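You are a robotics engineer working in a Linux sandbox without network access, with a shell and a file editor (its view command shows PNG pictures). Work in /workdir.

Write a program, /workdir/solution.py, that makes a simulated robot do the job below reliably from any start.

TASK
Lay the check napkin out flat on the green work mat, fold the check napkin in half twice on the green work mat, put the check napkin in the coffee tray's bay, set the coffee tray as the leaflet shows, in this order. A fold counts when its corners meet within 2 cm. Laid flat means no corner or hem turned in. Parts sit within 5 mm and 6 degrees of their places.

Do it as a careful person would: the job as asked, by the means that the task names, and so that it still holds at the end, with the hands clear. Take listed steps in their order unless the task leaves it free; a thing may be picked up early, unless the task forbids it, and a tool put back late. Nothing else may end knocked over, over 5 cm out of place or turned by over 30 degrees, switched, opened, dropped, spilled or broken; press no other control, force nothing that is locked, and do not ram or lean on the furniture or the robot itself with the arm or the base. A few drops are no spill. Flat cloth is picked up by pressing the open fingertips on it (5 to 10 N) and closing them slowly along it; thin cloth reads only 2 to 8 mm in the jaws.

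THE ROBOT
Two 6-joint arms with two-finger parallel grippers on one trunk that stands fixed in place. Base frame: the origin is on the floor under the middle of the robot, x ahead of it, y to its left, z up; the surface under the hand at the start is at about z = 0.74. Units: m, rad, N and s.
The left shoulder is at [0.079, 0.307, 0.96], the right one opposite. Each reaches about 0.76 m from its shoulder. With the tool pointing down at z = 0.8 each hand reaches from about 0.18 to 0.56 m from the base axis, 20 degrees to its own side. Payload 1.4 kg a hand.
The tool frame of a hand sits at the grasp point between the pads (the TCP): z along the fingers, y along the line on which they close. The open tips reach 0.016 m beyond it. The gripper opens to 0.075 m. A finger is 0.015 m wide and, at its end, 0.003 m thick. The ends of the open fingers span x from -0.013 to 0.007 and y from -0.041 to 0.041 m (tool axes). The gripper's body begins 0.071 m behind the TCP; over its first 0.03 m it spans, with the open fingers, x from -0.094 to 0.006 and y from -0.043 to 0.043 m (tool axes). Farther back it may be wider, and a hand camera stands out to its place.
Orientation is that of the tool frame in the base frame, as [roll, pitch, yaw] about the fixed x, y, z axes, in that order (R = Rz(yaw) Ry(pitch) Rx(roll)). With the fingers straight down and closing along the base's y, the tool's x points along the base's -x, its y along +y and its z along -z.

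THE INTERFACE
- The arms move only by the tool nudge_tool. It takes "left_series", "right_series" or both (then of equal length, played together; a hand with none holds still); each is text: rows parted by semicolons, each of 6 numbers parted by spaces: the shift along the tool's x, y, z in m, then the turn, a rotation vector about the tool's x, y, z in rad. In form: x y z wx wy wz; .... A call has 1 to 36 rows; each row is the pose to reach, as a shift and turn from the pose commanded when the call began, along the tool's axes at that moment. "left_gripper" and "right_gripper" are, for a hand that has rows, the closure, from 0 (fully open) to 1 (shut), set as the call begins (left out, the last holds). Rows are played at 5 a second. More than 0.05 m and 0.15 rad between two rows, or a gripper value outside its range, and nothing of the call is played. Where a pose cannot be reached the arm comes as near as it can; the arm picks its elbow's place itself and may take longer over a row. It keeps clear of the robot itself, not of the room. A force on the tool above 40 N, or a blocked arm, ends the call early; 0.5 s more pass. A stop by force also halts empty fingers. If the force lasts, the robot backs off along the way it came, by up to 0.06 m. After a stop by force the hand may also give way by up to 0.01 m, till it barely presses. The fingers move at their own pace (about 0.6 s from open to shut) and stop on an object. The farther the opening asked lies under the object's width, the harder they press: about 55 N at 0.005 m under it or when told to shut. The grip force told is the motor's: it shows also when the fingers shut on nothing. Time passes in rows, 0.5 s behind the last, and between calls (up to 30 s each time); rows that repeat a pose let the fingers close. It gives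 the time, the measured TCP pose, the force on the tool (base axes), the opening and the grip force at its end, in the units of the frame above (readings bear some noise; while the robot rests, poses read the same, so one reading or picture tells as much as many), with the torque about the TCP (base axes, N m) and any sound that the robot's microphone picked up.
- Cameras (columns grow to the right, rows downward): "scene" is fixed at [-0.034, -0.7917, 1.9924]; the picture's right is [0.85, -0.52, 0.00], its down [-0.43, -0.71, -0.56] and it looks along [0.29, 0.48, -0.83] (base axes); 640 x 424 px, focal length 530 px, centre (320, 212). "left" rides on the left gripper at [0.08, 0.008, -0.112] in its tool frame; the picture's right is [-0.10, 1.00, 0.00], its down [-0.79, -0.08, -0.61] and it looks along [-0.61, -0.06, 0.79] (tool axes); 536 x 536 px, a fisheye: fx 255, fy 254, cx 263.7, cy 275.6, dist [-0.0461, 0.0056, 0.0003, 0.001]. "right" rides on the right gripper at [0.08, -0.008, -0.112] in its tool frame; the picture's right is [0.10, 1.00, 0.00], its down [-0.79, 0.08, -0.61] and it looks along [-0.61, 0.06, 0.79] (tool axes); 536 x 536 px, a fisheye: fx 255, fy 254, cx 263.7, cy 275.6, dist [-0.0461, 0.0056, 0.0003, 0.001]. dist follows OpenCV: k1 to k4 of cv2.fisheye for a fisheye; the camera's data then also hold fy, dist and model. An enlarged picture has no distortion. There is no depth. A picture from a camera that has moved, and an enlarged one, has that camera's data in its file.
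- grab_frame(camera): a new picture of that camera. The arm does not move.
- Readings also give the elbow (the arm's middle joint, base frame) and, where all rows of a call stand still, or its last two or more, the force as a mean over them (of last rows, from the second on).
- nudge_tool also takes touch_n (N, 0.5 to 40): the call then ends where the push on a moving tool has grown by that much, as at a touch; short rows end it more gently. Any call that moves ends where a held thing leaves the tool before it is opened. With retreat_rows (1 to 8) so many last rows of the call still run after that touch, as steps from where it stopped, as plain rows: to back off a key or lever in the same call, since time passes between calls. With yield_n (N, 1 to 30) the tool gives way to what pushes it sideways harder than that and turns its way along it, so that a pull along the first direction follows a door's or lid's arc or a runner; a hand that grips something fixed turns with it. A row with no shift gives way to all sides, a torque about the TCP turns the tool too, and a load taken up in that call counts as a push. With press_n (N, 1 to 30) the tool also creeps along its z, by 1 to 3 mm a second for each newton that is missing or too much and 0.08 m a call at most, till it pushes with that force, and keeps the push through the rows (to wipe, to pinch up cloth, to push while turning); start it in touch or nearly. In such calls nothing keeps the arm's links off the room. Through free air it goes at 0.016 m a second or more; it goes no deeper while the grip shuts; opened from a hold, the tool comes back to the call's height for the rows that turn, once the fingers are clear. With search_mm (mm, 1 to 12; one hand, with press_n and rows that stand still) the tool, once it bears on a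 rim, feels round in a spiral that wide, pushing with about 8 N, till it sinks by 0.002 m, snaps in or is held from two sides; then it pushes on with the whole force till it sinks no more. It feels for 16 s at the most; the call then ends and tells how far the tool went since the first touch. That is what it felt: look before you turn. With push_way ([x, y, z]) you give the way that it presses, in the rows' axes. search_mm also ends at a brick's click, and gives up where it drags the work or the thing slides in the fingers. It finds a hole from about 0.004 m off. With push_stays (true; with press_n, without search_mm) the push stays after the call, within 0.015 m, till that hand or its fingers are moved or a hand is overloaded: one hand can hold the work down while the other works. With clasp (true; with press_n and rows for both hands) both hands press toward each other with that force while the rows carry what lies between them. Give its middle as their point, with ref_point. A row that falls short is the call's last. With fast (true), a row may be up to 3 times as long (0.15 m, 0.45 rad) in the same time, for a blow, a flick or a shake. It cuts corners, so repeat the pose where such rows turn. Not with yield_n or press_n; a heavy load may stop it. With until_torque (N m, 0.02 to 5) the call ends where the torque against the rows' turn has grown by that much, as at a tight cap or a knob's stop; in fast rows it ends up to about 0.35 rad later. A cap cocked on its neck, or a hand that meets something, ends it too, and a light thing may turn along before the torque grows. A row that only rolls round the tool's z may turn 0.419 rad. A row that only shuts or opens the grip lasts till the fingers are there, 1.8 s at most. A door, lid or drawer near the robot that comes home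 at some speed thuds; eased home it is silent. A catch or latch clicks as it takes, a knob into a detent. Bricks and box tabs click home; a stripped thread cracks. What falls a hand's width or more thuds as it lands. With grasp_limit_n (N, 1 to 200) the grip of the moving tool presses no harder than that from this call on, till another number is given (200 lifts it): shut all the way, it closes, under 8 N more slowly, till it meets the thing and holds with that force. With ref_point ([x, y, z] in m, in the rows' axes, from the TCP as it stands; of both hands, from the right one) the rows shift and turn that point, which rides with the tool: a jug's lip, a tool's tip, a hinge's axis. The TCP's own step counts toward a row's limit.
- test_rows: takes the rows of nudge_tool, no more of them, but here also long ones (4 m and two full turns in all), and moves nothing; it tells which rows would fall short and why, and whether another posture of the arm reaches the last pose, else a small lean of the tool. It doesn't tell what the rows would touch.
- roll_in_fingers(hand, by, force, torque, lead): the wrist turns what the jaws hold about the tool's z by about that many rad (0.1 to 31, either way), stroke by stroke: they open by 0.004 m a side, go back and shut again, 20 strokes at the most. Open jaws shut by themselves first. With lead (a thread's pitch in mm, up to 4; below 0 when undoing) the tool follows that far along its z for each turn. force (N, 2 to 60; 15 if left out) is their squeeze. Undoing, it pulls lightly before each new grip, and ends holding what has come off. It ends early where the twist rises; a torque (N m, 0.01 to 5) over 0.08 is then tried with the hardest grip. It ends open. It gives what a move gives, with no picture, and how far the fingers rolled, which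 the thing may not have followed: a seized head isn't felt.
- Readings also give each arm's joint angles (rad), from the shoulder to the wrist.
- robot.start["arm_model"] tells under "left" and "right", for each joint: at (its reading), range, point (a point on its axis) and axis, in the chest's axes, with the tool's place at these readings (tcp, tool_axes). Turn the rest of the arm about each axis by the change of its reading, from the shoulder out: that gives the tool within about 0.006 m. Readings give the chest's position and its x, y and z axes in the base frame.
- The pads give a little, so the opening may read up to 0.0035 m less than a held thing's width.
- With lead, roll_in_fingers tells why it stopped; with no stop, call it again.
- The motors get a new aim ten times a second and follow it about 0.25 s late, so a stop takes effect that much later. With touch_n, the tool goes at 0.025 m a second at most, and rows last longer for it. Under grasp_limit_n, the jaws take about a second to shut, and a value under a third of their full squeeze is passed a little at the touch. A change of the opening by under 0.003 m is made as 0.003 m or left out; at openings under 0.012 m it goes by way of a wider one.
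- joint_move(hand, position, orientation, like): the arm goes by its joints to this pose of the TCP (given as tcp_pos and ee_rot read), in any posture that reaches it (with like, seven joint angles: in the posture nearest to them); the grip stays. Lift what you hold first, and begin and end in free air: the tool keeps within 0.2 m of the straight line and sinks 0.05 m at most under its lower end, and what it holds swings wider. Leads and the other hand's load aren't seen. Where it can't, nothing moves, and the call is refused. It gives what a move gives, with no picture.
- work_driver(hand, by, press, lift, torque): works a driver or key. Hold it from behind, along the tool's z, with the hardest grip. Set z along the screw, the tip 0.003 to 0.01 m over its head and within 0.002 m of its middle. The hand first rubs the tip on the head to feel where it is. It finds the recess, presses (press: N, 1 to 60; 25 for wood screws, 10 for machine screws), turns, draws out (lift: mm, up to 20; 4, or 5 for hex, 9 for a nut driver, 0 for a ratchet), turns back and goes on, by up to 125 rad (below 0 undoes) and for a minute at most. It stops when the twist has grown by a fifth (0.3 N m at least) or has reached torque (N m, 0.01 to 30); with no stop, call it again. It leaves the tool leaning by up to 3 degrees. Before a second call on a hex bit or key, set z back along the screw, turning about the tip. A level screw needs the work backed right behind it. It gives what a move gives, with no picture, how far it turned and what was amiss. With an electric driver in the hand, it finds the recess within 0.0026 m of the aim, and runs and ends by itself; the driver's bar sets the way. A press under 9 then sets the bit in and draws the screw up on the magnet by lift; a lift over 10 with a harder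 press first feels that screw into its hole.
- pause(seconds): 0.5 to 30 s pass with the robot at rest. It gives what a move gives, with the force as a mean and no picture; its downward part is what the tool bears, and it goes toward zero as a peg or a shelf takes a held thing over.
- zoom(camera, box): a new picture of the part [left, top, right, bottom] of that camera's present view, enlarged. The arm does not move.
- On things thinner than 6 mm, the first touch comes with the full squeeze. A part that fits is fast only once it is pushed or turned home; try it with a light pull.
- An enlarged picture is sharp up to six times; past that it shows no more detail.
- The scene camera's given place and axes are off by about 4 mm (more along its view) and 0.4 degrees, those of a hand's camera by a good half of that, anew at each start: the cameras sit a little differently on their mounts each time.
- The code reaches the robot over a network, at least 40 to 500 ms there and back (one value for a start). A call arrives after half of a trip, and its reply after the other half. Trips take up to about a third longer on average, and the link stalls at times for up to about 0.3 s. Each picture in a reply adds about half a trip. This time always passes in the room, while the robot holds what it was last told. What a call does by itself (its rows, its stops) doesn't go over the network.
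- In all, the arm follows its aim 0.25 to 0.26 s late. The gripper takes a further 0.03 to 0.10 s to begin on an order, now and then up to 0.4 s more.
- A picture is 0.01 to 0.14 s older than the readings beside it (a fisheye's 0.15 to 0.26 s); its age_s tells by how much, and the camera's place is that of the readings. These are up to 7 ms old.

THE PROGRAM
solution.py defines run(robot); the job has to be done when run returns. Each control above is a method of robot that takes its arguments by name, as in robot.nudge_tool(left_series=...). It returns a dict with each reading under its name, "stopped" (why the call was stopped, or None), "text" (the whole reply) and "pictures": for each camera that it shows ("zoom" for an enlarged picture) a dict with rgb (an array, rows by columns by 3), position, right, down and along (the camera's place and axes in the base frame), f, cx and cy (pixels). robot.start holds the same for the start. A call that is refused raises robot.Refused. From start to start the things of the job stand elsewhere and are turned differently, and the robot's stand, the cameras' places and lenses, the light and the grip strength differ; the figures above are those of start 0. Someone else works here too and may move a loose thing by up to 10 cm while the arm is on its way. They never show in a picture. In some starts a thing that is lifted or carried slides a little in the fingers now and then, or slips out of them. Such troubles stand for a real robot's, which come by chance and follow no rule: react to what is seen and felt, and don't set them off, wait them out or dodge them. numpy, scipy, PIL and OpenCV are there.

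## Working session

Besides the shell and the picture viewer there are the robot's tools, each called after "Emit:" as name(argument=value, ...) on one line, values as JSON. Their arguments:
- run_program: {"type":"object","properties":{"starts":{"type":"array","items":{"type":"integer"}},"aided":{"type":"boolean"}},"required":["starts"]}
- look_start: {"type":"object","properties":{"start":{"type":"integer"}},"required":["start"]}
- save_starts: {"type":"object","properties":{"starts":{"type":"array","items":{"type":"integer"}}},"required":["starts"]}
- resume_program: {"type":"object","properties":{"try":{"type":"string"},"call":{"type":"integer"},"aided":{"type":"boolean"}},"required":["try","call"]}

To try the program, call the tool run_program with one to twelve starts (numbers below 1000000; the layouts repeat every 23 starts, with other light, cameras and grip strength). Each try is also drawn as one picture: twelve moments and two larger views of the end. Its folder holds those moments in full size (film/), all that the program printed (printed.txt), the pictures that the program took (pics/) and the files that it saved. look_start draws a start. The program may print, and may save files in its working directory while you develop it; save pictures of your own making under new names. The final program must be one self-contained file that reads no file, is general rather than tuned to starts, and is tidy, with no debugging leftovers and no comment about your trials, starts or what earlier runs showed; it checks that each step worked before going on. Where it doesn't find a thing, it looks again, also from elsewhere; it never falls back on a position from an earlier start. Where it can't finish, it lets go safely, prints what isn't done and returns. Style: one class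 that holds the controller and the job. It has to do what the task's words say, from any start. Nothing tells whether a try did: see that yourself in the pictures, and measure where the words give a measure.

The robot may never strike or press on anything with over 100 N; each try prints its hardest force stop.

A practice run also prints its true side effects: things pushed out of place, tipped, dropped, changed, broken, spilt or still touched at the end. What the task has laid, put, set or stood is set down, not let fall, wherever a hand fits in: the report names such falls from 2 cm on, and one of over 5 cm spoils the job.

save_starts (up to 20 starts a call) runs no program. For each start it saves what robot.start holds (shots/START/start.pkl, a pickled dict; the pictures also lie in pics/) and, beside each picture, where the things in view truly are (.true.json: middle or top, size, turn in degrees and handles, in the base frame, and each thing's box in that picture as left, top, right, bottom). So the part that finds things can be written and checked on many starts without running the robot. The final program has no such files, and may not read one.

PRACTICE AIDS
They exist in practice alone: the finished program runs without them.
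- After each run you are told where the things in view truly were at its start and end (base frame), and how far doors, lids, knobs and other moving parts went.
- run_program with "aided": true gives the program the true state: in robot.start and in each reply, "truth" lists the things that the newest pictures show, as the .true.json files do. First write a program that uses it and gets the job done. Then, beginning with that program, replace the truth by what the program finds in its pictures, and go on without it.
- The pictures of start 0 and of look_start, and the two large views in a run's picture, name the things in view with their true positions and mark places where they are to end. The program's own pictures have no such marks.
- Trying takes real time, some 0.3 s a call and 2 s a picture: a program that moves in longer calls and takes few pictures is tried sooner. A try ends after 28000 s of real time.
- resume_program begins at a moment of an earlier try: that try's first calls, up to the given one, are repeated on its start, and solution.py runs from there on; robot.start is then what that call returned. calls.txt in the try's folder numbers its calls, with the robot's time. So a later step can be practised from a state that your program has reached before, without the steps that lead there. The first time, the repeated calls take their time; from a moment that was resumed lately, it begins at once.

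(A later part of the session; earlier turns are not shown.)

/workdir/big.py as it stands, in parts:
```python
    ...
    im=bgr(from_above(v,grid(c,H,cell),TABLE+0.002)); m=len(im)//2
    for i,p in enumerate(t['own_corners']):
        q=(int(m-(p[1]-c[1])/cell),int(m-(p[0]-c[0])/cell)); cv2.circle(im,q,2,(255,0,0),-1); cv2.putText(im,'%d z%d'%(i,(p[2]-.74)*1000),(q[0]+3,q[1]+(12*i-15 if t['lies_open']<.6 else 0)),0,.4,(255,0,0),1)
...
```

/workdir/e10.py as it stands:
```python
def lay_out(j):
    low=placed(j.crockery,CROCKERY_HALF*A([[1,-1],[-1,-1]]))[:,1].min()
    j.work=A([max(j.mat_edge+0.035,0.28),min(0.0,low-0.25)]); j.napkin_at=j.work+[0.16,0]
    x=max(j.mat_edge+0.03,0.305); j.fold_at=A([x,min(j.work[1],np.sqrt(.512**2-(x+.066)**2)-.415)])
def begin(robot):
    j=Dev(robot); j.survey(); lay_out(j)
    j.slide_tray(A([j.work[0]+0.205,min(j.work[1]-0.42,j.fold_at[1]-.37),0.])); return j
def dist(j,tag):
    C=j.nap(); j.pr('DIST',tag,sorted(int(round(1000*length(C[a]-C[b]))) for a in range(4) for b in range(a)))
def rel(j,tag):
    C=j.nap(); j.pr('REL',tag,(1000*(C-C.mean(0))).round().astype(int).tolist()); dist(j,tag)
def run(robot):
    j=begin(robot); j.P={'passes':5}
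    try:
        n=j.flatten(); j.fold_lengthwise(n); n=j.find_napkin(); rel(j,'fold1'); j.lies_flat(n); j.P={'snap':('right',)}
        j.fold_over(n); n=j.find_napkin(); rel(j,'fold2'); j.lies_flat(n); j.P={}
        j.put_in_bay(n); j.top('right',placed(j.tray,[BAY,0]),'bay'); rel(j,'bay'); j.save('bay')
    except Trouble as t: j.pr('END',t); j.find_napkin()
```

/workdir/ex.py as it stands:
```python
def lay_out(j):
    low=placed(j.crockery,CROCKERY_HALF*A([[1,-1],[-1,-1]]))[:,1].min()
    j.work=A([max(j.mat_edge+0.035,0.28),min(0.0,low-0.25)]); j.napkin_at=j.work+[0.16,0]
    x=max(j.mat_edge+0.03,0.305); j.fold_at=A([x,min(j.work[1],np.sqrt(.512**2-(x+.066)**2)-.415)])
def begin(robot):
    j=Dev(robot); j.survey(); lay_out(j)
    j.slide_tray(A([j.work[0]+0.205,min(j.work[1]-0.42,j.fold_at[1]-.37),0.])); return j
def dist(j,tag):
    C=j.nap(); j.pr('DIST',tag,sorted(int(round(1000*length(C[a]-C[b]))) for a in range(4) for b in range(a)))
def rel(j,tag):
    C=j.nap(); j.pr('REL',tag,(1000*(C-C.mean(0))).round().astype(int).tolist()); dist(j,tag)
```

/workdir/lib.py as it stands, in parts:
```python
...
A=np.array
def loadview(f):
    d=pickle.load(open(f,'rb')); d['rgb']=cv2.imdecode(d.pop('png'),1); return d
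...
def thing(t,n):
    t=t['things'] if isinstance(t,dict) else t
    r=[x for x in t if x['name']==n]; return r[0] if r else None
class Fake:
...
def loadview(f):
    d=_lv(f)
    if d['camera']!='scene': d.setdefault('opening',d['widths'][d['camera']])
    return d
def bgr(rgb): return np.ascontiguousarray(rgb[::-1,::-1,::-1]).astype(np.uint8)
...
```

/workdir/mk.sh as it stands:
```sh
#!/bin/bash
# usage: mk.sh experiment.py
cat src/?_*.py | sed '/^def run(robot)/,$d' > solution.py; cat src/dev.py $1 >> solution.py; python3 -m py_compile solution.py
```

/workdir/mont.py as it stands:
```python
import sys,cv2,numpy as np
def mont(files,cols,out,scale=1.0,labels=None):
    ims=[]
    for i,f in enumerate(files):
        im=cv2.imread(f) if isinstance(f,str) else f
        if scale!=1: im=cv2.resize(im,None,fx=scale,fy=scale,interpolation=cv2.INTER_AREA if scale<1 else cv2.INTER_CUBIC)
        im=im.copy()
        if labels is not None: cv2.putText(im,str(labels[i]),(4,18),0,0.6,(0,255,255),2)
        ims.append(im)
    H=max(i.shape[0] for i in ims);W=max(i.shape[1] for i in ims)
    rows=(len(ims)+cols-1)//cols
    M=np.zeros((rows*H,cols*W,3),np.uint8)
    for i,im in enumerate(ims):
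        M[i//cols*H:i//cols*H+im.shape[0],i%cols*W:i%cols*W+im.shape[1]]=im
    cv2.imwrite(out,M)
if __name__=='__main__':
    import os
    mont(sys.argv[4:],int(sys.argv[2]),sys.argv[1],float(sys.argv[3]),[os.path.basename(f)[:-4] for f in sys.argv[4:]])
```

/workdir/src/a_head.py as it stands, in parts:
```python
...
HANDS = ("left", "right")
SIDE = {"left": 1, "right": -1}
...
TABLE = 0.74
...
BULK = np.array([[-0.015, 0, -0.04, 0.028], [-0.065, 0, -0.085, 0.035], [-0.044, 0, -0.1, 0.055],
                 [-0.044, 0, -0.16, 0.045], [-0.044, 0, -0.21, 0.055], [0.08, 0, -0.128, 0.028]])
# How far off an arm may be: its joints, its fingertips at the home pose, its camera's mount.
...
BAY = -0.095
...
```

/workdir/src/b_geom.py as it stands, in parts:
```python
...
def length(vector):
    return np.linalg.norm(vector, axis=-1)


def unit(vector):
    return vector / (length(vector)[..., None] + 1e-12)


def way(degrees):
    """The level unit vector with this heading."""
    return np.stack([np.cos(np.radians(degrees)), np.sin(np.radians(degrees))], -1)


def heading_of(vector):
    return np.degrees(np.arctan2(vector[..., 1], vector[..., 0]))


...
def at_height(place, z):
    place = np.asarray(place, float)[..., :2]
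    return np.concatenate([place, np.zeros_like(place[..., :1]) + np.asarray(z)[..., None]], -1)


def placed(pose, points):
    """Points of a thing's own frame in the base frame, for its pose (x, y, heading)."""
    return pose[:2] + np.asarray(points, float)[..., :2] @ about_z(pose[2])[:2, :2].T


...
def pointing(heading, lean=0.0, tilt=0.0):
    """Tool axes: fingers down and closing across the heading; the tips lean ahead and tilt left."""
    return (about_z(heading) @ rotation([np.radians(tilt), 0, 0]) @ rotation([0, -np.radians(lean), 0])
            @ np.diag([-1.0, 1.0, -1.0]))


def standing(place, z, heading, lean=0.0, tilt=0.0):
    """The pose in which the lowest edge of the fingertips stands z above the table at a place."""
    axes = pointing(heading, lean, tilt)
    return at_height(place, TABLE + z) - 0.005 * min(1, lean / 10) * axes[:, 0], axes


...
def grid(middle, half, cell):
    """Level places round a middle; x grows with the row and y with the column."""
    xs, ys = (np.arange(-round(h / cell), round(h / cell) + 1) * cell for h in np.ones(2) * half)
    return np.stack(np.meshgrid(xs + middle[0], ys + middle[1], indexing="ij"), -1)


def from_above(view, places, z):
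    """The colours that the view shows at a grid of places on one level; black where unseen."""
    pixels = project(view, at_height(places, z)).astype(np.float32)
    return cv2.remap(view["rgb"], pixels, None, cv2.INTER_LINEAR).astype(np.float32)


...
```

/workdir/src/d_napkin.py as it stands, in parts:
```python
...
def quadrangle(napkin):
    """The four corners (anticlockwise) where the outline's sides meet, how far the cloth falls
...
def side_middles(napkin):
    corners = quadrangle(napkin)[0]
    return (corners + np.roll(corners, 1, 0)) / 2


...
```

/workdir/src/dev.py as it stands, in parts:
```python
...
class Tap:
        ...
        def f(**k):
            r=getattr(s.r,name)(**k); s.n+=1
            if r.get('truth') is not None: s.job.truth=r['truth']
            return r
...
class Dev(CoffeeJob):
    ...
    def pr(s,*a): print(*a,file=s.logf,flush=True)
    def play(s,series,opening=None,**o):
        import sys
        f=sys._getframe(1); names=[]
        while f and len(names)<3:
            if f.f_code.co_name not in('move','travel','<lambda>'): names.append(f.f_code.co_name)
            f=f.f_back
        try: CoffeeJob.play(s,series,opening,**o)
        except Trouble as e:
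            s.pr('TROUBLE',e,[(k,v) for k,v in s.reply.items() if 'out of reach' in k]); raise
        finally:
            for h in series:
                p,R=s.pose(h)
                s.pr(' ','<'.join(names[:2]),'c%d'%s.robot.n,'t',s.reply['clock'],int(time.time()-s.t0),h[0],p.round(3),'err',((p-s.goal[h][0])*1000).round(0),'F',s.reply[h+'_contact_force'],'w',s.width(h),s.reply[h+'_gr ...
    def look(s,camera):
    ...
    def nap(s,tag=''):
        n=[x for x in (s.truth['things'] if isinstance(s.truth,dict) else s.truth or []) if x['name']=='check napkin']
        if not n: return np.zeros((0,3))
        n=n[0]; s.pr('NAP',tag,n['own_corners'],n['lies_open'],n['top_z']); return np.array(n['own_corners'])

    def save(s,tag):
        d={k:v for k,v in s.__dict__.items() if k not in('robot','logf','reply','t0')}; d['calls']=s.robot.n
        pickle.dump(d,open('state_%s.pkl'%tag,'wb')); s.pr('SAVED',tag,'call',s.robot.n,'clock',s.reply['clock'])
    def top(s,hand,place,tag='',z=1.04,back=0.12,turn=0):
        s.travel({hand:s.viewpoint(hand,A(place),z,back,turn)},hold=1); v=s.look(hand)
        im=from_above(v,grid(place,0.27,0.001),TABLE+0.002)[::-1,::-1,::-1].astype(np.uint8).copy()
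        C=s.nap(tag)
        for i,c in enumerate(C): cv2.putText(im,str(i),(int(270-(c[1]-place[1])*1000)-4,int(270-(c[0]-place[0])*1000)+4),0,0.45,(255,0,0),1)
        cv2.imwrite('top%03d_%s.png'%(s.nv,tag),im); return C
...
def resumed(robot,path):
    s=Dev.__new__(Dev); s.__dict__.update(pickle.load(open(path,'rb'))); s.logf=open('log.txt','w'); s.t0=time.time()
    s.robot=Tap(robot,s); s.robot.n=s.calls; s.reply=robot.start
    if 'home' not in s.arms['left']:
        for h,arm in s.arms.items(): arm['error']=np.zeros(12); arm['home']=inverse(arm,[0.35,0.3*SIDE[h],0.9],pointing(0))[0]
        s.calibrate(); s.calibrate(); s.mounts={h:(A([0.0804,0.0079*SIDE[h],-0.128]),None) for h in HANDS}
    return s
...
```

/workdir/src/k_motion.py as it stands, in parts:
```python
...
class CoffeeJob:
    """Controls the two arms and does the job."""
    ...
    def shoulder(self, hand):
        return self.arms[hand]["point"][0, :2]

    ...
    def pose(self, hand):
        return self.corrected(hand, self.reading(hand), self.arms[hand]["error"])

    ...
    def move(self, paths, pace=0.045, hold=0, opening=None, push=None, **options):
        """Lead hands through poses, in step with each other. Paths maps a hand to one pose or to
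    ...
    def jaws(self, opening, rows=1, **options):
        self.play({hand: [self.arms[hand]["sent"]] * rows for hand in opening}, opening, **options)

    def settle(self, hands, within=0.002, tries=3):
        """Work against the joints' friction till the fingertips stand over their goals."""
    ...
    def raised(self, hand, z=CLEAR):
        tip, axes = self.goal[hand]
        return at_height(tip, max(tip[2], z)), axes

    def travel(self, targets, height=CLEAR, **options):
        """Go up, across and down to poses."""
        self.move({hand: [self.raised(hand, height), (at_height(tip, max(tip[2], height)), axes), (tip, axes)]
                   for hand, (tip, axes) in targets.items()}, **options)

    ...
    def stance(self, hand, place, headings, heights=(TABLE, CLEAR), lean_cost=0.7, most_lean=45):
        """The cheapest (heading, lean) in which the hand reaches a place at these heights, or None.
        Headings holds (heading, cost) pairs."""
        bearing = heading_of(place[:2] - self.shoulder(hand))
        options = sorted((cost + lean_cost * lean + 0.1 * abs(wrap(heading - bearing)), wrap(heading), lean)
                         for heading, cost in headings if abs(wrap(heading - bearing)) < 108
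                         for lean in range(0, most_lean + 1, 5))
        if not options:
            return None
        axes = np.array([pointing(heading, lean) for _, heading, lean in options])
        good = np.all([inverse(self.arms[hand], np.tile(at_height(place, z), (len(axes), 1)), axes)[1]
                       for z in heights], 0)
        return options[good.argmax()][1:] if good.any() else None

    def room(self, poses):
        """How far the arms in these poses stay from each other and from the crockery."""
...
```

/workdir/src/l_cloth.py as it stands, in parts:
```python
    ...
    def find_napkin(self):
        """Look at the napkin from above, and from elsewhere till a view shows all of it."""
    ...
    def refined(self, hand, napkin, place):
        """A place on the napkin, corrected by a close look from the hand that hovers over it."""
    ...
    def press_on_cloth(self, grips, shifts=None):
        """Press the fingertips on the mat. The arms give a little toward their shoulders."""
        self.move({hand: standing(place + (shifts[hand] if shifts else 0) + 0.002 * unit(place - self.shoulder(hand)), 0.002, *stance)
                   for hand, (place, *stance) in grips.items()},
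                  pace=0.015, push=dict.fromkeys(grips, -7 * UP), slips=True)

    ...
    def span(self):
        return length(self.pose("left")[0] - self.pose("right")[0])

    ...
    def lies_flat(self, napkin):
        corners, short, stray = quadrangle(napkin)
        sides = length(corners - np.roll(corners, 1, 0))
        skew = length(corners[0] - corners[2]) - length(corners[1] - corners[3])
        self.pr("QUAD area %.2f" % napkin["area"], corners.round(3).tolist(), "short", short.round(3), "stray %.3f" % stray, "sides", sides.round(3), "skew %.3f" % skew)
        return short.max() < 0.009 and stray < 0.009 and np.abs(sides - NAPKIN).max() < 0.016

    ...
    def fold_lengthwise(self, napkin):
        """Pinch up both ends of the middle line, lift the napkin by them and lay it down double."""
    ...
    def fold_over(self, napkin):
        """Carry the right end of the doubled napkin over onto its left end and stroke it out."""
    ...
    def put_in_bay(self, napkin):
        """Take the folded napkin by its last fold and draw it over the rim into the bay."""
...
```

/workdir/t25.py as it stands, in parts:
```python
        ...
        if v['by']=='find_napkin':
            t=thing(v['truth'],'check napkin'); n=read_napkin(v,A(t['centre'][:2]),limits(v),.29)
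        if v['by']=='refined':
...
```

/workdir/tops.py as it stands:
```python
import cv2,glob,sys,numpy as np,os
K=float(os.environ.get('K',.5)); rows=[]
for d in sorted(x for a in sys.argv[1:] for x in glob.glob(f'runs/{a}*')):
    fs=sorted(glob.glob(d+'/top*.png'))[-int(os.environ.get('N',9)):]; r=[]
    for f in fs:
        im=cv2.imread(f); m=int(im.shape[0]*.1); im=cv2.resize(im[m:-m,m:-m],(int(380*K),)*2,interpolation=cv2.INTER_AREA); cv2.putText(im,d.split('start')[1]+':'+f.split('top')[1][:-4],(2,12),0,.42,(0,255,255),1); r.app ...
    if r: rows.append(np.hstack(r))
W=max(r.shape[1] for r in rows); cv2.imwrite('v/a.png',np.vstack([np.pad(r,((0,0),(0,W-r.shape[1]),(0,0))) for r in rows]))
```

View /workdir/v/a.png

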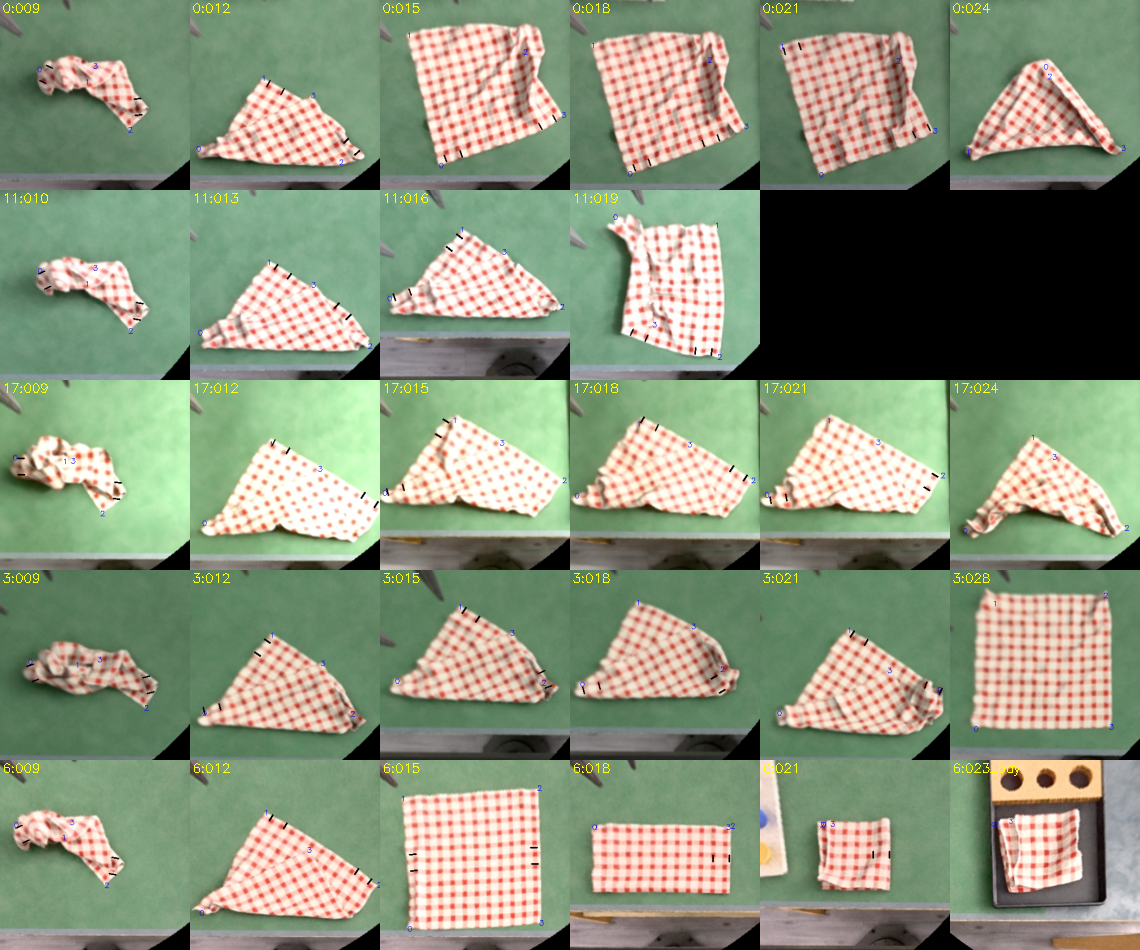

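```bash
cd /workdir && python3 - <<'E'
import glob
for st in (0,17,3,11):
    L=open(f'runs/065_start{st}/log.txt').read().split('\n')
    for i,l in enumerate(L):
        if l.startswith('FAILED'):
            h=max(k for k in range(i) if L[k].startswith('SAVED'))
            print('=====',st,L[h],l)
            for m in L[h:i]:
                if m.startswith(('W ','SHIFT','TROUBLE')) : print('   ',m[:110])
            hs=[m for m in L[h:i] if m.startswith('  hem')]; print(sorted(hs,key=lambda m:int(m.split()[2])-int(m.split()[1]))[:1])
            if 'empty' in l and st in(0,17):
                for m in [m for m in L[h:i] if m.startswith(('  jaws<w','  jaws<p'))]: print(m[17:].replace('  ',' ')[:130])
            elif 'short' in l:
                for m in L[i-2:i]: print(m[:140])
E
```

```text
===== 0 SAVED v15 call 93 clock 143.8 FAILED a pinch came up empty
    SHIFT left [-0.004 -0.008] 0.97401994
    SHIFT right [ 0.0014 -0.0027] 0.962377
    W [0.0, 0.0018]
['  hem 120 5 [(array([ 0.31 , -0.021]), 17, 0), (array([ 0.393, -0.253]), 30, 0)]']
c101 t 159.3 405 l [ 0.308 -0.034 0.742] err [-1. 2. -0.] F [-0.3, 2.2, 8.1] w 0.0302 0.0
c101 t 159.3 405 r [ 0.393 -0.252 0.74 ] err [-0. -0. -2.] F [1.3, -0.2, 7.9] w 0.0295 0.1
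c103 t 165.8 422 l [ 0.309 -0.037 0.742] err [-1. 3. 0.] F [-0.8, 2.2, 8.0] w 0.0205 0.1
c103 t 165.8 422 r [ 0.392 -0.248 0.74 ] err [ 1. -1. -2.] F [2.1, 0.0, 9.6] w 0.0194 0.0
c105 t 172.3 444 l [ 0.31 -0.042 0.742] err [-2. 3. 0.] F [-0.1, 2.9, 8.2] w 0.0104 0.1
c105 t 172.3 444 r [ 0.39 -0.245 0.74 ] err [ 1. -2. -2.] F [1.2, 0.3, 8.8] w 0.009 0.6
c107 t 174.7 453 l [ 0.311 -0.046 0.742] err [-1. 4. -0.] F [-0.4, 1.7, 8.3] w 0.0 21.3
c107 t 174.7 453 r [ 0.39 -0.244 0.741] err [ 3. -5. -1.] F [2.0, -1.1, 8.6] w 0.0022 28.9
 t 175.6 457 l [ 0.311 -0.046 0.742] err [-2. 4. -0.] F [-0.7, 2.9, 7.7] w 0.0 21.2
 t 175.6 457 r [ 0.39 -0.244 0.741] err [ 3. -5. -1.] F [1.1, -0.4, 8.1] w 0.0022 29.2
 t 176.9 463 l [ 0.311 -0.046 0.742] err [-2. 4. -0.] F [-0.2, 2.0, 8.1] w 0.0 21.4
 t 176.9 463 r [ 0.39 -0.244 0.741] err [ 3. -5. -1.] F [2.6, -1.2, 7.7] w 0.0018 55.4
===== 0 SAVED v18 call 117 clock 187.3 FAILED an arm fell short
    SHIFT left [-0.004  -0.0065] 0.9686531
    SHIFT right [-0.0001 -0.0039] 0.97403735
    TROUBLE an arm fell short [('left hand out of reach, approached as far as the arm can', 'row 1 (row 1: the arm
['  hem 89 74 [(array([ 0.308, -0.033]), 20, 0), (array([ 0.369, -0.203]), 20, 0)]']
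  pinch<pinch c135 t 223.7 572 l [ 0.309 -0.055  0.743] err [0. 0. 0.] F [-1.0, 1.7, 5.1] w 0.0 24.9
  pinch<pinch c135 t 223.7 572 r [ 0.364 -0.19   0.743] err [0. 0. 0.] F [0.4, -0.8, -2.0] w 0.0018 54.6
===== 17 SAVED v12 call 59 clock 84.3 FAILED a pinch came up empty
    SHIFT left [-0.004  -0.0094] 0.9744475
    SHIFT right [-0.002  -0.0036] 0.9838581
    W [0.0018, 0.0]
['  hem 98 13 [(array([ 0.529, -0.067]), -30, 30), (array([ 0.399, -0.285]), -36, 0)]']
c73 t 104.1 229 l [ 0.528 -0.082 0.746] err [-0. 3. 1.] F [-1.7, 1.4, 8.7] w 0.0303 0.3
c73 t 104.1 229 r [ 0.398 -0.287 0.74 ] err [-3. -2. -2.] F [-1.1, -1.1, 7.9] w 0.0297 0.0
c75 t 111.0 251 l [ 0.526 -0.084 0.746] err [1. 4. 1.] F [-0.5, 1.3, 7.6] w 0.0204 0.0
c75 t 111.0 251 r [ 0.403 -0.281 0.74 ] err [-2. 0. -2.] F [-0.4, -1.3, 7.9] w 0.0204 0.0
c77 t 117.5 269 l [ 0.523 -0.089 0.746] err [0. 4. 1.] F [-1.4, 1.7, 9.4] w 0.0102 0.0
c77 t 117.5 269 r [ 0.405 -0.278 0.74 ] err [-3. -1. -2.] F [-1.1, -0.6, 6.4] w 0.0102 0.0
c79 t 119.8 278 l [ 0.523 -0.091 0.746] err [2. 7. 1.] F [-2.5, 2.7, 7.9] w 0.0018 28.9
c79 t 119.8 278 r [ 0.407 -0.276 0.74 ] err [-4. -3. -2.] F [-1.4, -1.0, 7.3] w 0.0 27.1
t 120.6 281 l [ 0.523 -0.091 0.746] err [2. 7. 1.] F [-1.8, 2.3, 7.6] w 0.0018 29.2
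t 120.6 281 r [ 0.407 -0.276 0.74 ] err [-4. -3. -2.] F [-2.3, -0.8, 6.6] w 0.0 27.7
t 121.4 284 l [ 0.523 -0.091 0.746] err [2. 7. 1.] F [-1.1, 2.5, 8.0] w 0.0018 56.6
t 121.4 284 r [ 0.407 -0.276 0.74 ] err [-4. -3. -2.] F [-1.5, -1.4, 6.8] w 0.0 26.4
===== 17 SAVED v15 call 89 clock 131.7 FAILED an arm fell short
    SHIFT left [-0.006  -0.0068] 0.9618864
    SHIFT right [0.0005 0.0028] 0.9756711
    TROUBLE an arm fell short [('left hand out of reach, approached as far as the arm can', 'row 1 (row 1: the arm
['  hem 44 12 [(array([0.364, 0.093]), 16, 0), (array([ 0.515, -0.023]), 62, 20)]']
  pinch<pinch c105 t 158.6 375 l [0.361 0.072 0.742] err [0. 0. 0.] F [-1.4, 2.3, 5.8] w 0.0018 31.4
  pinch<pinch c105 t 158.6 375 r [ 0.503 -0.007  0.747] err [0. 0. 0.] F [3.2, 2.5, -0.1] w 0.0018 28.4
===== 17 SAVED v18 call 109 clock 164.7 FAILED a pinch came up empty
    SHIFT left [-0.0022 -0.0055] 0.9727743
    SHIFT right [-0.002  -0.0039] 0.98383456
    W [0.0, 0.0]
['  hem 112 82 [(array([ 0.531, -0.065]), -29, 30), (array([ 0.409, -0.283]), -35, 0)]']
c122 t 178.5 413 l [ 0.535 -0.084 0.745] err [ 3. -6. 0.] F [-2.4, 2.9, 10.2] w 0.0297 0.0
c122 t 178.5 413 r [ 0.41 -0.284 0.74 ] err [-2. -1. -2.] F [0.5, -1.7, 7.5] w 0.0297 0.1
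c124 t 180.5 420 l [ 0.533 -0.087 0.745] err [ 4. -5. 0.] F [-1.8, 2.1, 9.1] w 0.0198 0.1
c124 t 180.5 420 r [ 0.411 -0.279 0.74 ] err [-4. -0. -2.] F [-2.2, 0.1, 4.4] w 0.0195 0.0
c126 t 182.6 427 l [ 0.531 -0.09  0.745] err [ 4. -4. 1.] F [-1.2, 2.0, 10.2] w 0.009 0.1
c126 t 182.6 427 r [ 0.412 -0.275 0.74 ] err [-6. -0. -2.] F [-1.7, -0.5, 3.6] w 0.009 0.1
c128 t 184.8 434 l [ 0.529 -0.094 0.745] err [ 5. -3. 1.] F [-1.8, 1.8, 10.1] w 0.0 44.0
c128 t 184.8 434 r [ 0.414 -0.271 0.74 ] err [-6. -1. -2.] F [-0.2, -1.0, 4.7] w 0.0 43.5
 t 185.6 437 l [ 0.529 -0.094 0.745] err [ 5. -3. 1.] F [-2.4, 3.0, 10.1] w 0.0 43.6
 t 185.6 437 r [ 0.414 -0.271 0.74 ] err [-6. -1. -2.] F [0.0, -1.0, 4.5] w 0.0 43.8
 t 186.3 440 l [ 0.529 -0.094 0.745] err [ 5. -3. 1.] F [-1.3, 3.2, 8.7] w 0.0 44.0
 t 186.3 440 r [ 0.414 -0.271 0.74 ] err [-6. -1. -2.] F [0.1, -0.8, 4.6] w 0.0 44.2
===== 3 SAVED v12 call 46 clock 84.4 FAILED an arm fell short
    SHIFT left [-0.0041 -0.009 ] 0.962718
    SHIFT right [-0.0027  0.007 ] 0.98061264
    TROUBLE an arm fell short [('right hand out of reach, approached as far as the arm can', 'row 1 (row 1: the ar
['  hem 37 13 [(array([0.493, 0.005]), -35, 15), (array([ 0.329, -0.165]), -65, 0)]']
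  press_on_cloth<work_jaws c60 t 105.5 256 l [0.335 0.154 0.74 ] err [0. 0. 0.] F [-0.8, 1.8, 6.1] w 0.0086 1.2
  press_on_cloth<work_jaws c60 t 105.5 256 r [0.477 0.072 0.745] err [0. 0. 0.] F [0.2, 0.5, 7.8] w 0.0096 0.2
===== 3 SAVED v15 call 64 clock 111.8 FAILED a pinch came up empty
    SHIFT left [ 0.002 -0.008] 0.97839767
    SHIFT right [-0.0018 -0.01  ] 0.9686574
    W [0.0, 0.0019]
['  hem 33 12 [(array([0.493, 0.012]), -34, 10), (array([ 0.335, -0.168]), -67, 0)]']
===== 3 SAVED v21 call 114 clock 192.3 FAILED an arm fell short
    SHIFT left [ 0.0008 -0.0067] 0.9779586
    SHIFT right [ 0.002  -0.0066] 0.9816243
    W [0.0012, 0.0012]
    TROUBLE an arm fell short [('left hand out of reach, approached as far as the arm can', "row 1 (row 1: the arm
['  hem 78 10 [(array([ 0.508, -0.009]), -31, 20), (array([ 0.385, -0.191]), -24, 0)]']
  jaws<work_jaws c148 t 248.1 625 l [0.595 0.138 0.743] err [0. 0. 0.] F [1.2, -0.2, 0.8] w 0.0113 0.0
  jaws<work_jaws c148 t 248.1 625 r [ 0.595 -0.141  0.744] err [0. 0. 0.] F [-0.1, -0.1, 2.1] w 0.011 0.1
===== 11 SAVED v13 call 59 clock 99.1 FAILED an arm fell short
    SHIFT left [-0.006  -0.0057] 0.97891814
    SHIFT right [-0.0019  0.0009] 0.9824888
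    TROUBLE an arm fell short [('right hand out of reach, approached as far as the arm can', 'row 1 (row 1: the ar
['  hem 63 11 [(array([0.493, 0.007]), -35, 15), (array([ 0.396, -0.14 ]), -44, 0)]']
  pinch<pinch c77 t 130.5 295 l [ 0.485 -0.014  0.746] err [0. 0. 0.] F [3.0, -1.5, 0.2] w 0.0017 35.1
  pinch<pinch c77 t 130.5 295 r [ 0.405 -0.127  0.741] err [0. 0. 0.] F [-1.9, -1.6, 6.7] w 0.0 34.7
===== 11 SAVED v19 call 117 clock 209.0 FAILED an arm fell short
    TROUBLE an arm fell short [('left hand out of reach, approached as far as the arm can', 'row 12 (row 12: the a
['  hem 52 3 [(array([0.337, 0.064]), -23, 0), (array([ 0.296, -0.095]), -3, 0)]']
  pinch<pinch c118 t 213.1 527 l [0.329 0.077 0.859] err [0. 0. 0.] F [-2.8, 2.2, 0.7] w 0.0393 0.1
  pinch<pinch c118 t 213.1 527 r [ 0.293 -0.096  0.839] err [0. 0. 0.] F [0.2, 0.3, 2.5] w 0.0388 0.1
```

```bash
cd /workdir && python3 - <<'E'
from lib import *
ims=[cv2.resize(cv2.imread(f),None,fx=1.3,fy=1.3) for f in sorted(glob.glob('runs/065_start6/snap*.png'))]
names=[f.split('_r_')[1][:-4] for f in sorted(glob.glob('runs/065_start6/snap*.png'))]
for k in (21,23):
    v=loadview('runs/065_start6/view%03d.pkl'%k); t=thing(v['truth'],'check napkin'); c=A(t['centre'][:2]); cell=.0008
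    im=bgr(from_above(v,grid(c,.14,cell),TABLE+.006))[26:325]; 
    for i,p in enumerate(t['own_corners']):
        q=(int(175-(p[1]-c[1])/cell),int(149-(p[0]-c[0])/cell)); cv2.circle(im,q,2,(255,0,0),-1); cv2.putText(im,'%d z%d'%(i,(p[2]-.74)*1000),(q[0]+3,q[1]+(12*i-15)),0,.4,(255,0,0),1)
    ims.append(im); names.append(str(k))
print([i.shape for i in ims]); mont(ims,3,'v/a.png',1,names)
E
grep -h 'fold_over\|NAP down' runs/065_start6/log.txt | cut -c1-150
```

```text
[(299, 351, 3), (299, 351, 3), (299, 351, 3), (299, 351, 3), (299, 351, 3), (299, 351, 3)]
  fold_over<run c103 t 171.9 406 r [ 0.38  -0.006  0.824] err [-0. -1. -1.] F [-1.7, -1.0, -0.1] w 0.0537 0.1
  fold_over<run c103 t 171.9 406 l [0.255 0.438 0.97 ] err [-1.  0.  0.] F [-0.6, -0.9, -0.2] w 0.0197 0.1
  fold_over<run c122 t 194.6 485 r [ 0.373 -0.006  0.754] err [1. 1. 2.] F [-2.0, -2.8, 1.9] w 0.0024 50.4
NAP down [[0.454, 0.041, 0.741], [0.456, 0.036, 0.743], [0.445, -0.035, 0.748], [0.449, -0.03, 0.745]] 0.26 0.78
  jaws<fold_over c124 t 196.0 491 r [ 0.374 -0.005  0.752] err [ 2.  2. -0.] F [-0.2, -0.3, 0.5] w 0.05 0.0
  fold_over<run c125 t 198.1 497 r [0.374 0.077 0.752] err [ 1. -1. -0.] F [-1.9, -3.2, 0.5] w 0.05 0.1
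  fold_over<run c127 t 199.5 503 r [0.375 0.076 0.855] err [ 1. -1.  0.] F [1.8, 2.4, -0.1] w 0.05 0.1
```

View /workdir/v/a.png

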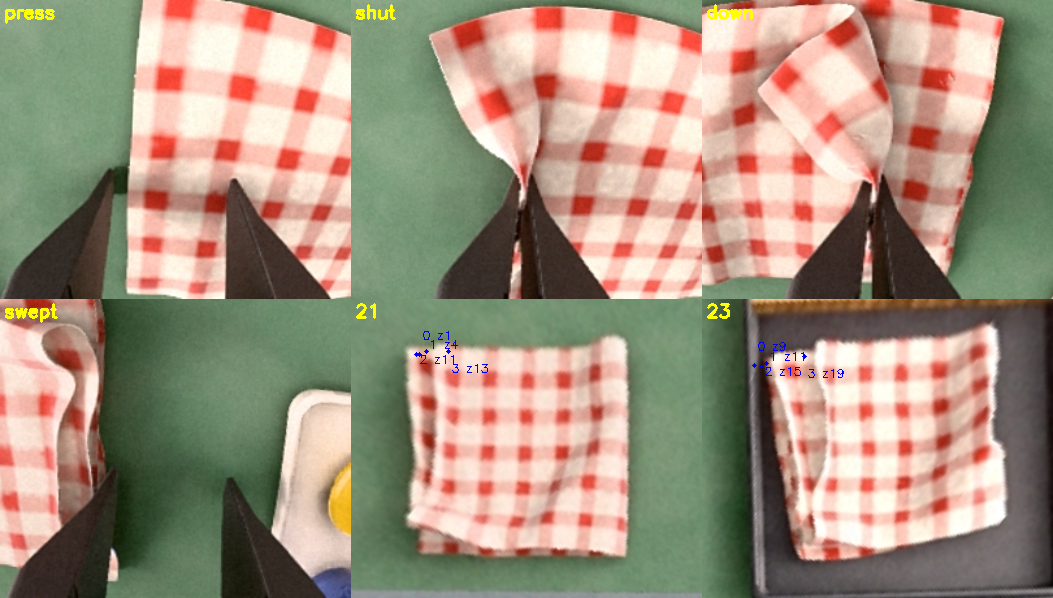

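```bash
cd /workdir && grep SAVED runs/065_start6/log.txt
cat > e.py <<'E'
def tap(j,place,heading,opening=0,fwd=0):
    h='right'; ac=way(heading+90)
    j.travel({h:standing(place-fwd*ac,0.035,heading)},height=TABLE+.05,opening={h:opening})
    if fwd: j.move({h:[standing(place-fwd*ac,0.014,heading),standing(place,0.010,heading)]},pace=.015)
    j.press_on_cloth({h:(place,heading,0)}); j.jaws({h:opening},rows=2)
def up(j,tag): j.move({'right':j.raised('right',TABLE+.05)}); rel(j,tag); j.pr('top',j.thing('check napkin')['top_z'])
def run(robot):
    j=resumed(robot,'/workdir/runs/065_start6/state_v21.pkl'); j.P={}
    n=j.find_napkin(); rel(j,'start')
    fold,hems=sorted(side_middles(n),key=lambda m:m[1])[::3]; ac=unit(hems-fold); hd=heading_of(ac)-90; far=way(hd)
    j.travel({'right':standing(fold,0.085,hd)},opening={'right':.04},hold=1); sh=j.refined('right',n,fold)-fold; fold=fold+sh; hems=hems+sh
    for k in (0.06,0.0,-0.06):
        tap(j,fold+k*far+0.008*ac,hd); rel(j,'pressed'); up(j,'tap%g'%k)
    n=j.find_napkin()
    for k in (0.06,0.02):
        tap(j,fold+k*far+0.012*ac,hd,fwd=.03); rel(j,'pressed'); up(j,'fwd%g'%k)
    n=j.find_napkin()
    fold,hems=sorted(side_middles(n),key=lambda m:m[1])[::3]; hems=hems+sh
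    p=hems+0.06*far-(0.008+0.03)*ac
    tap(j,p,hd,0.06); rel(j,'pressed'); j.jaws({'right':0.04},grasp_limit_n=30,slips=True,rows=2); rel(j,'sheared'); up(j,'shear')
    n=j.find_napkin()
    j.put_in_bay(n); j.top('right',placed(j.tray,[BAY,0]),'bay'); rel(j,'bay'); j.save('bay')
E
cat ex.py e.py > e10.py; ./mk.sh e10.py
```

```text
SAVED v9 call 22 clock 37.6
SAVED v12 call 49 clock 77.4
SAVED v15 call 87 clock 140.6
SAVED v18 call 102 clock 168.5
SAVED v21 call 129 clock 202.1
SAVED bay call 149 clock 231.0
```

Emit:
resume_program(try="065_start6", call=129, aided=true)

```text
start 6: the program ran to its end; ended at 290 s after 58 calls; force stops 0; side effects: none; picture: runs/066_start6/film.png
truly, at the start (base frame, m): check napkin middle [0.481, -0.065, 0.763], its own corners [[0.52, 0.063, 0.743], [0.489, -0.054, 0.74], [0.372, -0.16, 0.741], [0.527, -0.074, 0.751]], 20% lying open; green work mat top [0.52, -0.05, 0.74], turned 0.0 degrees; coffee tray's bay top [0.478, -0.372, 0.746], turned -104.0 degrees; coffee tray middle [0.57, -0.395, 0.75], turned -104.0 degrees; blue coffee beaker middle [0.364, 0.262, 0.771], turned -82.0 degrees; blue coffee beaker middle [0.459, 0.189, 0.771], turned -82.0 degrees; cream pourer middle [0.543, 0.2, 0.778], turned -82.0 degrees; small tumbler middle [0.532, 0.285, 0.782], turned -82.0 degrees; small tumbler middle [0.628, 0.212, 0.782], turned -82.0 degrees; yellow sugar pot middle [0.448, 0.273, 0.77], turned -82.0 degrees; sugar pot lid middle [0.375, 0.178, 0.759], turned -82.0 degrees; crockery tray middle [0.496, 0.237, 0.746], turned -82.0 degrees
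truly, at the end (base frame, m): check napkin middle [0.393, -0.541, 0.751], its own corners [[0.448, -0.436, 0.748], [0.451, -0.447, 0.749], [0.453, -0.448, 0.751], [0.465, -0.469, 0.758]], 26% lying open; green work mat top [0.52, -0.05, 0.74], turned 0.0 degrees; coffee tray's bay top [0.398, -0.549, 0.746], turned -88.0 degrees; coffee tray middle [0.493, -0.546, 0.75], turned -88.0 degrees; blue coffee beaker middle [0.364, 0.262, 0.771], turned -82.0 degrees; blue coffee beaker middle [0.459, 0.189, 0.771], turned -82.0 degrees; cream pourer middle [0.543, 0.2, 0.778], turned -82.0 degrees; small tumbler middle [0.532, 0.285, 0.782], turned -82.0 degrees; small tumbler middle [0.628, 0.212, 0.782], turned -82.0 degrees; yellow sugar pot middle [0.448, 0.273, 0.77], turned -82.0 degrees; sugar pot lid middle [0.375, 0.178, 0.759], turned -82.0 degrees; crockery tray middle [0.496, 0.237, 0.746], turned -82.0 degrees
```

```bash
cd /workdir; grep -h 'REL\|^top\|TROUBLE' runs/066*/log.txt | cut -c1-150; K=0.9 python3 tops.py 066
```

```text
REL start [[-1, 6, -6], [1, 1, -3], [-1, 9, 4], [1, -17, 6]]
REL pressed [[-2, 7, -5], [0, 1, -3], [-2, 10, 2], [4, -18, 6]]
REL tap0.06 [[-2, 7, -5], [0, 1, -3], [-2, 10, 2], [4, -18, 6]]
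top 0.772
REL pressed [[-2, 7, -5], [0, 1, -3], [-2, 10, 2], [4, -18, 5]]
REL tap0 [[-2, 6, -5], [0, 1, -3], [-2, 9, 2], [4, -18, 5]]
top 0.769
REL pressed [[-2, 6, -5], [0, 1, -3], [-2, 9, 2], [4, -18, 5]]
REL tap-0.06 [[-2, 6, -5], [0, 1, -3], [-2, 9, 2], [4, -18, 5]]
top 0.769
REL pressed [[-2, 7, -5], [0, 1, -3], [-2, 10, 2], [4, -18, 5]]
REL fwd0.06 [[-2, 7, -5], [0, 1, -3], [-2, 10, 2], [4, -18, 5]]
top 0.767
REL pressed [[-2, 7, -4], [0, 1, -2], [-2, 10, 2], [5, -18, 6]]
REL fwd0.02 [[-2, 7, -4], [0, 1, -2], [-2, 10, 2], [4, -18, 6]]
top 0.767
REL pressed [[-2, 6, -3], [0, 1, -2], [-2, 10, -2], [5, -19, 8]]
REL sheared [[-1, 9, -9], [1, 0, -8], [-1, 9, -8], [1, -19, 24]]
REL shear [[-1, 5, -5], [-1, 2, -4], [-2, 8, -4], [5, -16, 11]]
top 0.764
REL bay [[-6, 14, -3], [-3, 3, -2], [-1, 2, 0], [11, -19, 7]]
```

View /workdir/v/a.png

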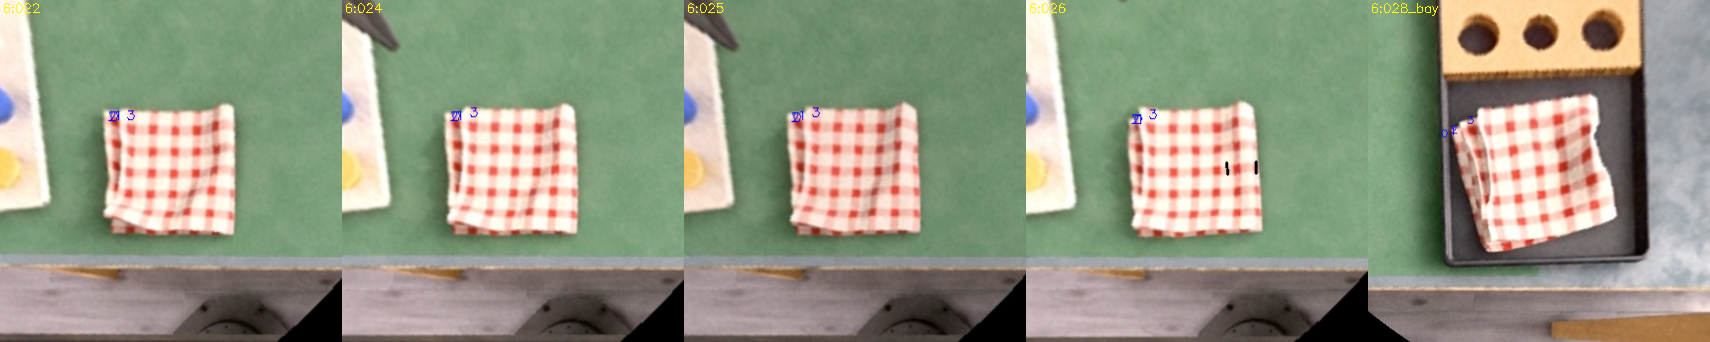

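```bash
cd /workdir && python3 - <<'E'
import glob,re,numpy as np
for f in sorted(glob.glob('runs/0*/log.txt')):
    out=[]
    for l in open(f):
        m=re.match(r'NAP (\w*) (\[\[.*\]\]) ([\d.]+)',l)
        if not m or m.group(1)=='hang' or not m.group(1): continue
        C=np.array(eval(m.group(2))); o=float(m.group(3)); d=lambda a,b:np.linalg.norm(C[a]-C[b])*1000
        if o>.88: out.append('%d/%d(%.2f)'%(d(0,2),d(1,3),o))
        elif .44<o<.54 and min(d(0,2),d(1,3))>300 and max(d(0,2),d(1,3))<350: out.append('F1 %d/%d'%(d(0,2),d(1,3)))
    if out and f[5:8]>'014': print(f[5:16],' '.join(out[:9]))
E
```

```text
016_start0/ 470/444(0.95) 465/448(0.92) 465/448(0.92) 465/448(0.92) 452/437(0.89)
016_start11 466/441(0.94) 466/441(0.94) 448/419(0.89)
016_start14 468/406(0.93) 458/429(0.93) 452/437(0.90) 452/437(0.90) 452/437(0.90) 452/437(0.90) 452/437(0.90)
016_start19 468/446(0.95) 436/446(0.89)
020_start19 468/446(0.95) 467/459(0.96)
021_start19 468/446(0.95) 465/459(0.97)
022_start19 468/446(0.95) 469/456(0.96)
023_start19 465/459(0.97) F1 341/317
024_start19 465/459(0.97)
025_start19 465/459(0.97) F1 345/324
026_start19 465/459(0.97)
029_start19 F1 345/324 F1 338/318
030_start19 F1 345/324
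031_start19 F1 345/324
032_start19 F1 345/324
033_start19 F1 345/324
034_start19 F1 345/324 F1 337/317
035_start19 F1 345/324 F1 325/310
036_start19 F1 345/324 F1 323/304
037_start19 F1 345/324
038_start19 F1 345/324
039_start19 F1 345/324
040_start19 F1 345/324 F1 336/315 F1 331/310 F1 325/304
041_start19 F1 345/324
042_start19 F1 345/324
043_start19 F1 345/324
044_start19 F1 345/324
045_start19 F1 345/324
046_start19 F1 345/324
047_start19 F1 345/324
048_start19 F1 345/324
049_start19 F1 345/324
050_start19 F1 345/324
051_start19 F1 345/324
052_start19 F1 345/324
053_start19 F1 345/324
054_start19 465/459(0.97) F1 347/320
055_start19 465/459(0.97) F1 349/319
056_start3/ 463/455(0.94) F1 338/324
057_start3/ F1 338/324
058_start3/ F1 338/324
059_start3/ F1 338/324
060_start3/ 463/455(0.94)
061_start3/ 463/455(0.94)
062_start3/ 463/455(0.94) F1 336/324 F1 337/326 F1 337/326
063_start3/ 463/455(0.94) F1 340/323 F1 340/322 F1 339/322
064_start0/ 428/418(0.92) 462/427(0.91) 463/434(0.94) 462/449(0.92) 460/452(0.94)
064_start11 458/453(0.96) 459/456(0.95) F1 337/318
064_start14 469/446(0.95) F1 337/330
064_start6/ 469/418(0.94) 463/430(0.91) 465/423(0.95) 461/429(0.93)
065_start3/ 456/416(0.95)
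065_start6/ 470/456(0.97) F1 340/323
```

```bash
cd /workdir && python3 - <<'E'
p='src/a_head.py'; s=open(p).read()
s=s.replace("[-0.044, 0, -0.16, 0.045],","[-0.06, 0.035, -0.11, 0.035], [-0.06, -0.035, -0.11, 0.035], [-0.044, 0, -0.16, 0.045],\n                ")
open(p,'w').write(s)
p='src/k_motion.py'; s=open(p).read()
s=s.replace("axes = np.array([pointing(heading, lean) for _, heading, lean in options])","axes = np.array([pointing(heading, lean - 5) for _, heading, lean in options])   # pressing bends the wrist")
open(p,'w').write(s)
E
cat > t27.py <<'E'
from lib import *
j=CoffeeJob(Fake(0)); j.crockery=A([2,2,0.])
for name,l,r in (('a fail',(.309,-.055,20,0),(.364,-.19,20,0)),('b fail',(.361,.072,16,0),(.503,-.007,62,20)),('c fail',(.335,.154,20,0),(.477,.072,55,20)),('d fail',(.485,-.014,-35,15),(.405,-.127,-44,0)),('e fail',(.333,.064,-23,0),(.296,-.095,-3,0)),
  ('ok 11',(.46,.074,0,10),(.46,-.074,0,10)),('ok',(.31,-.046,17,0),(.39,-.244,30,0)),('ok',(.523,-.091,-30,30),(.407,-.276,-36,0))):
    print(name,round(1000*j.room({h:standing(A(g[:2]),0,*g[2:]) for h,g in zip(HANDS,(l,r))})))
E
python3 t27.py
cat > e.py <<'E'
def diag(j,tag):
    C=j.nap(); d=(1000*length(C[0]-C[2]),1000*length(C[1]-C[3])); j.pr('DIAG',tag,'%d %d'%d,'span %.4f'%j.span(),[j.reply[h+'_contact_force'] for h in HANDS]); return d[0]-d[1]
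def run(robot):
    j=resumed(robot,'/workdir/runs/065_start6/state_v15.pkl'); j.P={}
    for pull in (.008,.014,.020,.026,.032):
        n=j.find_napkin(); j.lies_flat(n)
        if diag(j,'look')<-8: break
        q=quadrangle(n)[0]; a=q[(q@way(45)).argmax()]; b=q[(q@way(45)).argmin()]; u=unit(a-b)
        g={}
        for h,p in (('left',a-.04*u),('right',b+.04*u)):
            g[h]=(p,*j.stance(h,p+SIDE[h]*.03*u,[(heading_of(p-j.shoulder(h)),0)]))
        j.travel({h:standing(p,.022,*s) for h,(p,*s) in g.items()},opening=dict.fromkeys(HANDS,0)); j.settle(HANDS,tries=1)
        j.press_on_cloth(g); diag(j,'pressed')
        for k in (.5,1): j.press_on_cloth(g,{h:SIDE[h]*k*pull*u for h in HANDS}); diag(j,'pulled %g'%(k*pull))
        j.move({h:(at_height(j.pose(h)[0],TABLE+.015),j.goal[h][1]) for h in HANDS}); diag(j,'released')
    n=j.find_napkin()
    j.fold_lengthwise(n); n=j.find_napkin(); rel(j,'fold1'); j.lies_flat(n)
    j.fold_over(n); n=j.find_napkin(); rel(j,'fold2'); j.lies_flat(n)
    j.put_in_bay(n); j.top('right',placed(j.tray,[BAY,0]),'bay'); rel(j,'bay'); j.save('bay')
E
cat ex.py e.py > e10.py; ./mk.sh e10.py
```

```text
a fail 6
b fail -8
c fail -2
d fail 15
e fail 3
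ok 11 8
ok 60
ok 95
```

Emit:
resume_program(try="065_start6", call=87, aided=true)

```text
start 6: the program ran to its end; ended at 297 s after 101 calls; force stops 0; side effects: none; picture: runs/067_start6/film.png
truly, at the start (base frame, m): check napkin middle [0.481, -0.065, 0.763], its own corners [[0.52, 0.063, 0.743], [0.489, -0.054, 0.74], [0.372, -0.16, 0.741], [0.527, -0.074, 0.751]], 20% lying open; green work mat top [0.52, -0.05, 0.74], turned 0.0 degrees; coffee tray's bay top [0.478, -0.372, 0.746], turned -104.0 degrees; coffee tray middle [0.57, -0.395, 0.75], turned -104.0 degrees; blue coffee beaker middle [0.364, 0.262, 0.771], turned -82.0 degrees; blue coffee beaker middle [0.459, 0.189, 0.771], turned -82.0 degrees; cream pourer middle [0.543, 0.2, 0.778], turned -82.0 degrees; small tumbler middle [0.532, 0.285, 0.782], turned -82.0 degrees; small tumbler middle [0.628, 0.212, 0.782], turned -82.0 degrees; yellow sugar pot middle [0.448, 0.273, 0.77], turned -82.0 degrees; sugar pot lid middle [0.375, 0.178, 0.759], turned -82.0 degrees; crockery tray middle [0.496, 0.237, 0.746], turned -82.0 degrees
truly, at the end (base frame, m): check napkin middle [0.394, -0.545, 0.751], its own corners [[0.452, -0.442, 0.75], [0.452, -0.45, 0.75], [0.448, -0.451, 0.754], [0.438, -0.47, 0.753]], 25% lying open; green work mat top [0.52, -0.05, 0.74], turned 0.0 degrees; coffee tray's bay top [0.398, -0.549, 0.746], turned -88.0 degrees; coffee tray middle [0.493, -0.546, 0.75], turned -88.0 degrees; blue coffee beaker middle [0.364, 0.262, 0.771], turned -82.0 degrees; blue coffee beaker middle [0.459, 0.189, 0.771], turned -82.0 degrees; cream pourer middle [0.543, 0.2, 0.778], turned -82.0 degrees; small tumbler middle [0.532, 0.285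, 0.782], turned -82.0 degrees; small tumbler middle [0.628, 0.212, 0.782], turned -82.0 degrees; yellow sugar pot middle [0.448, 0.273, 0.77], turned -82.0 degrees; sugar pot lid middle [0.375, 0.178, 0.759], turned -82.0 degrees; crockery tray middle [0.496, 0.237, 0.746], turned -82.0 degrees
```

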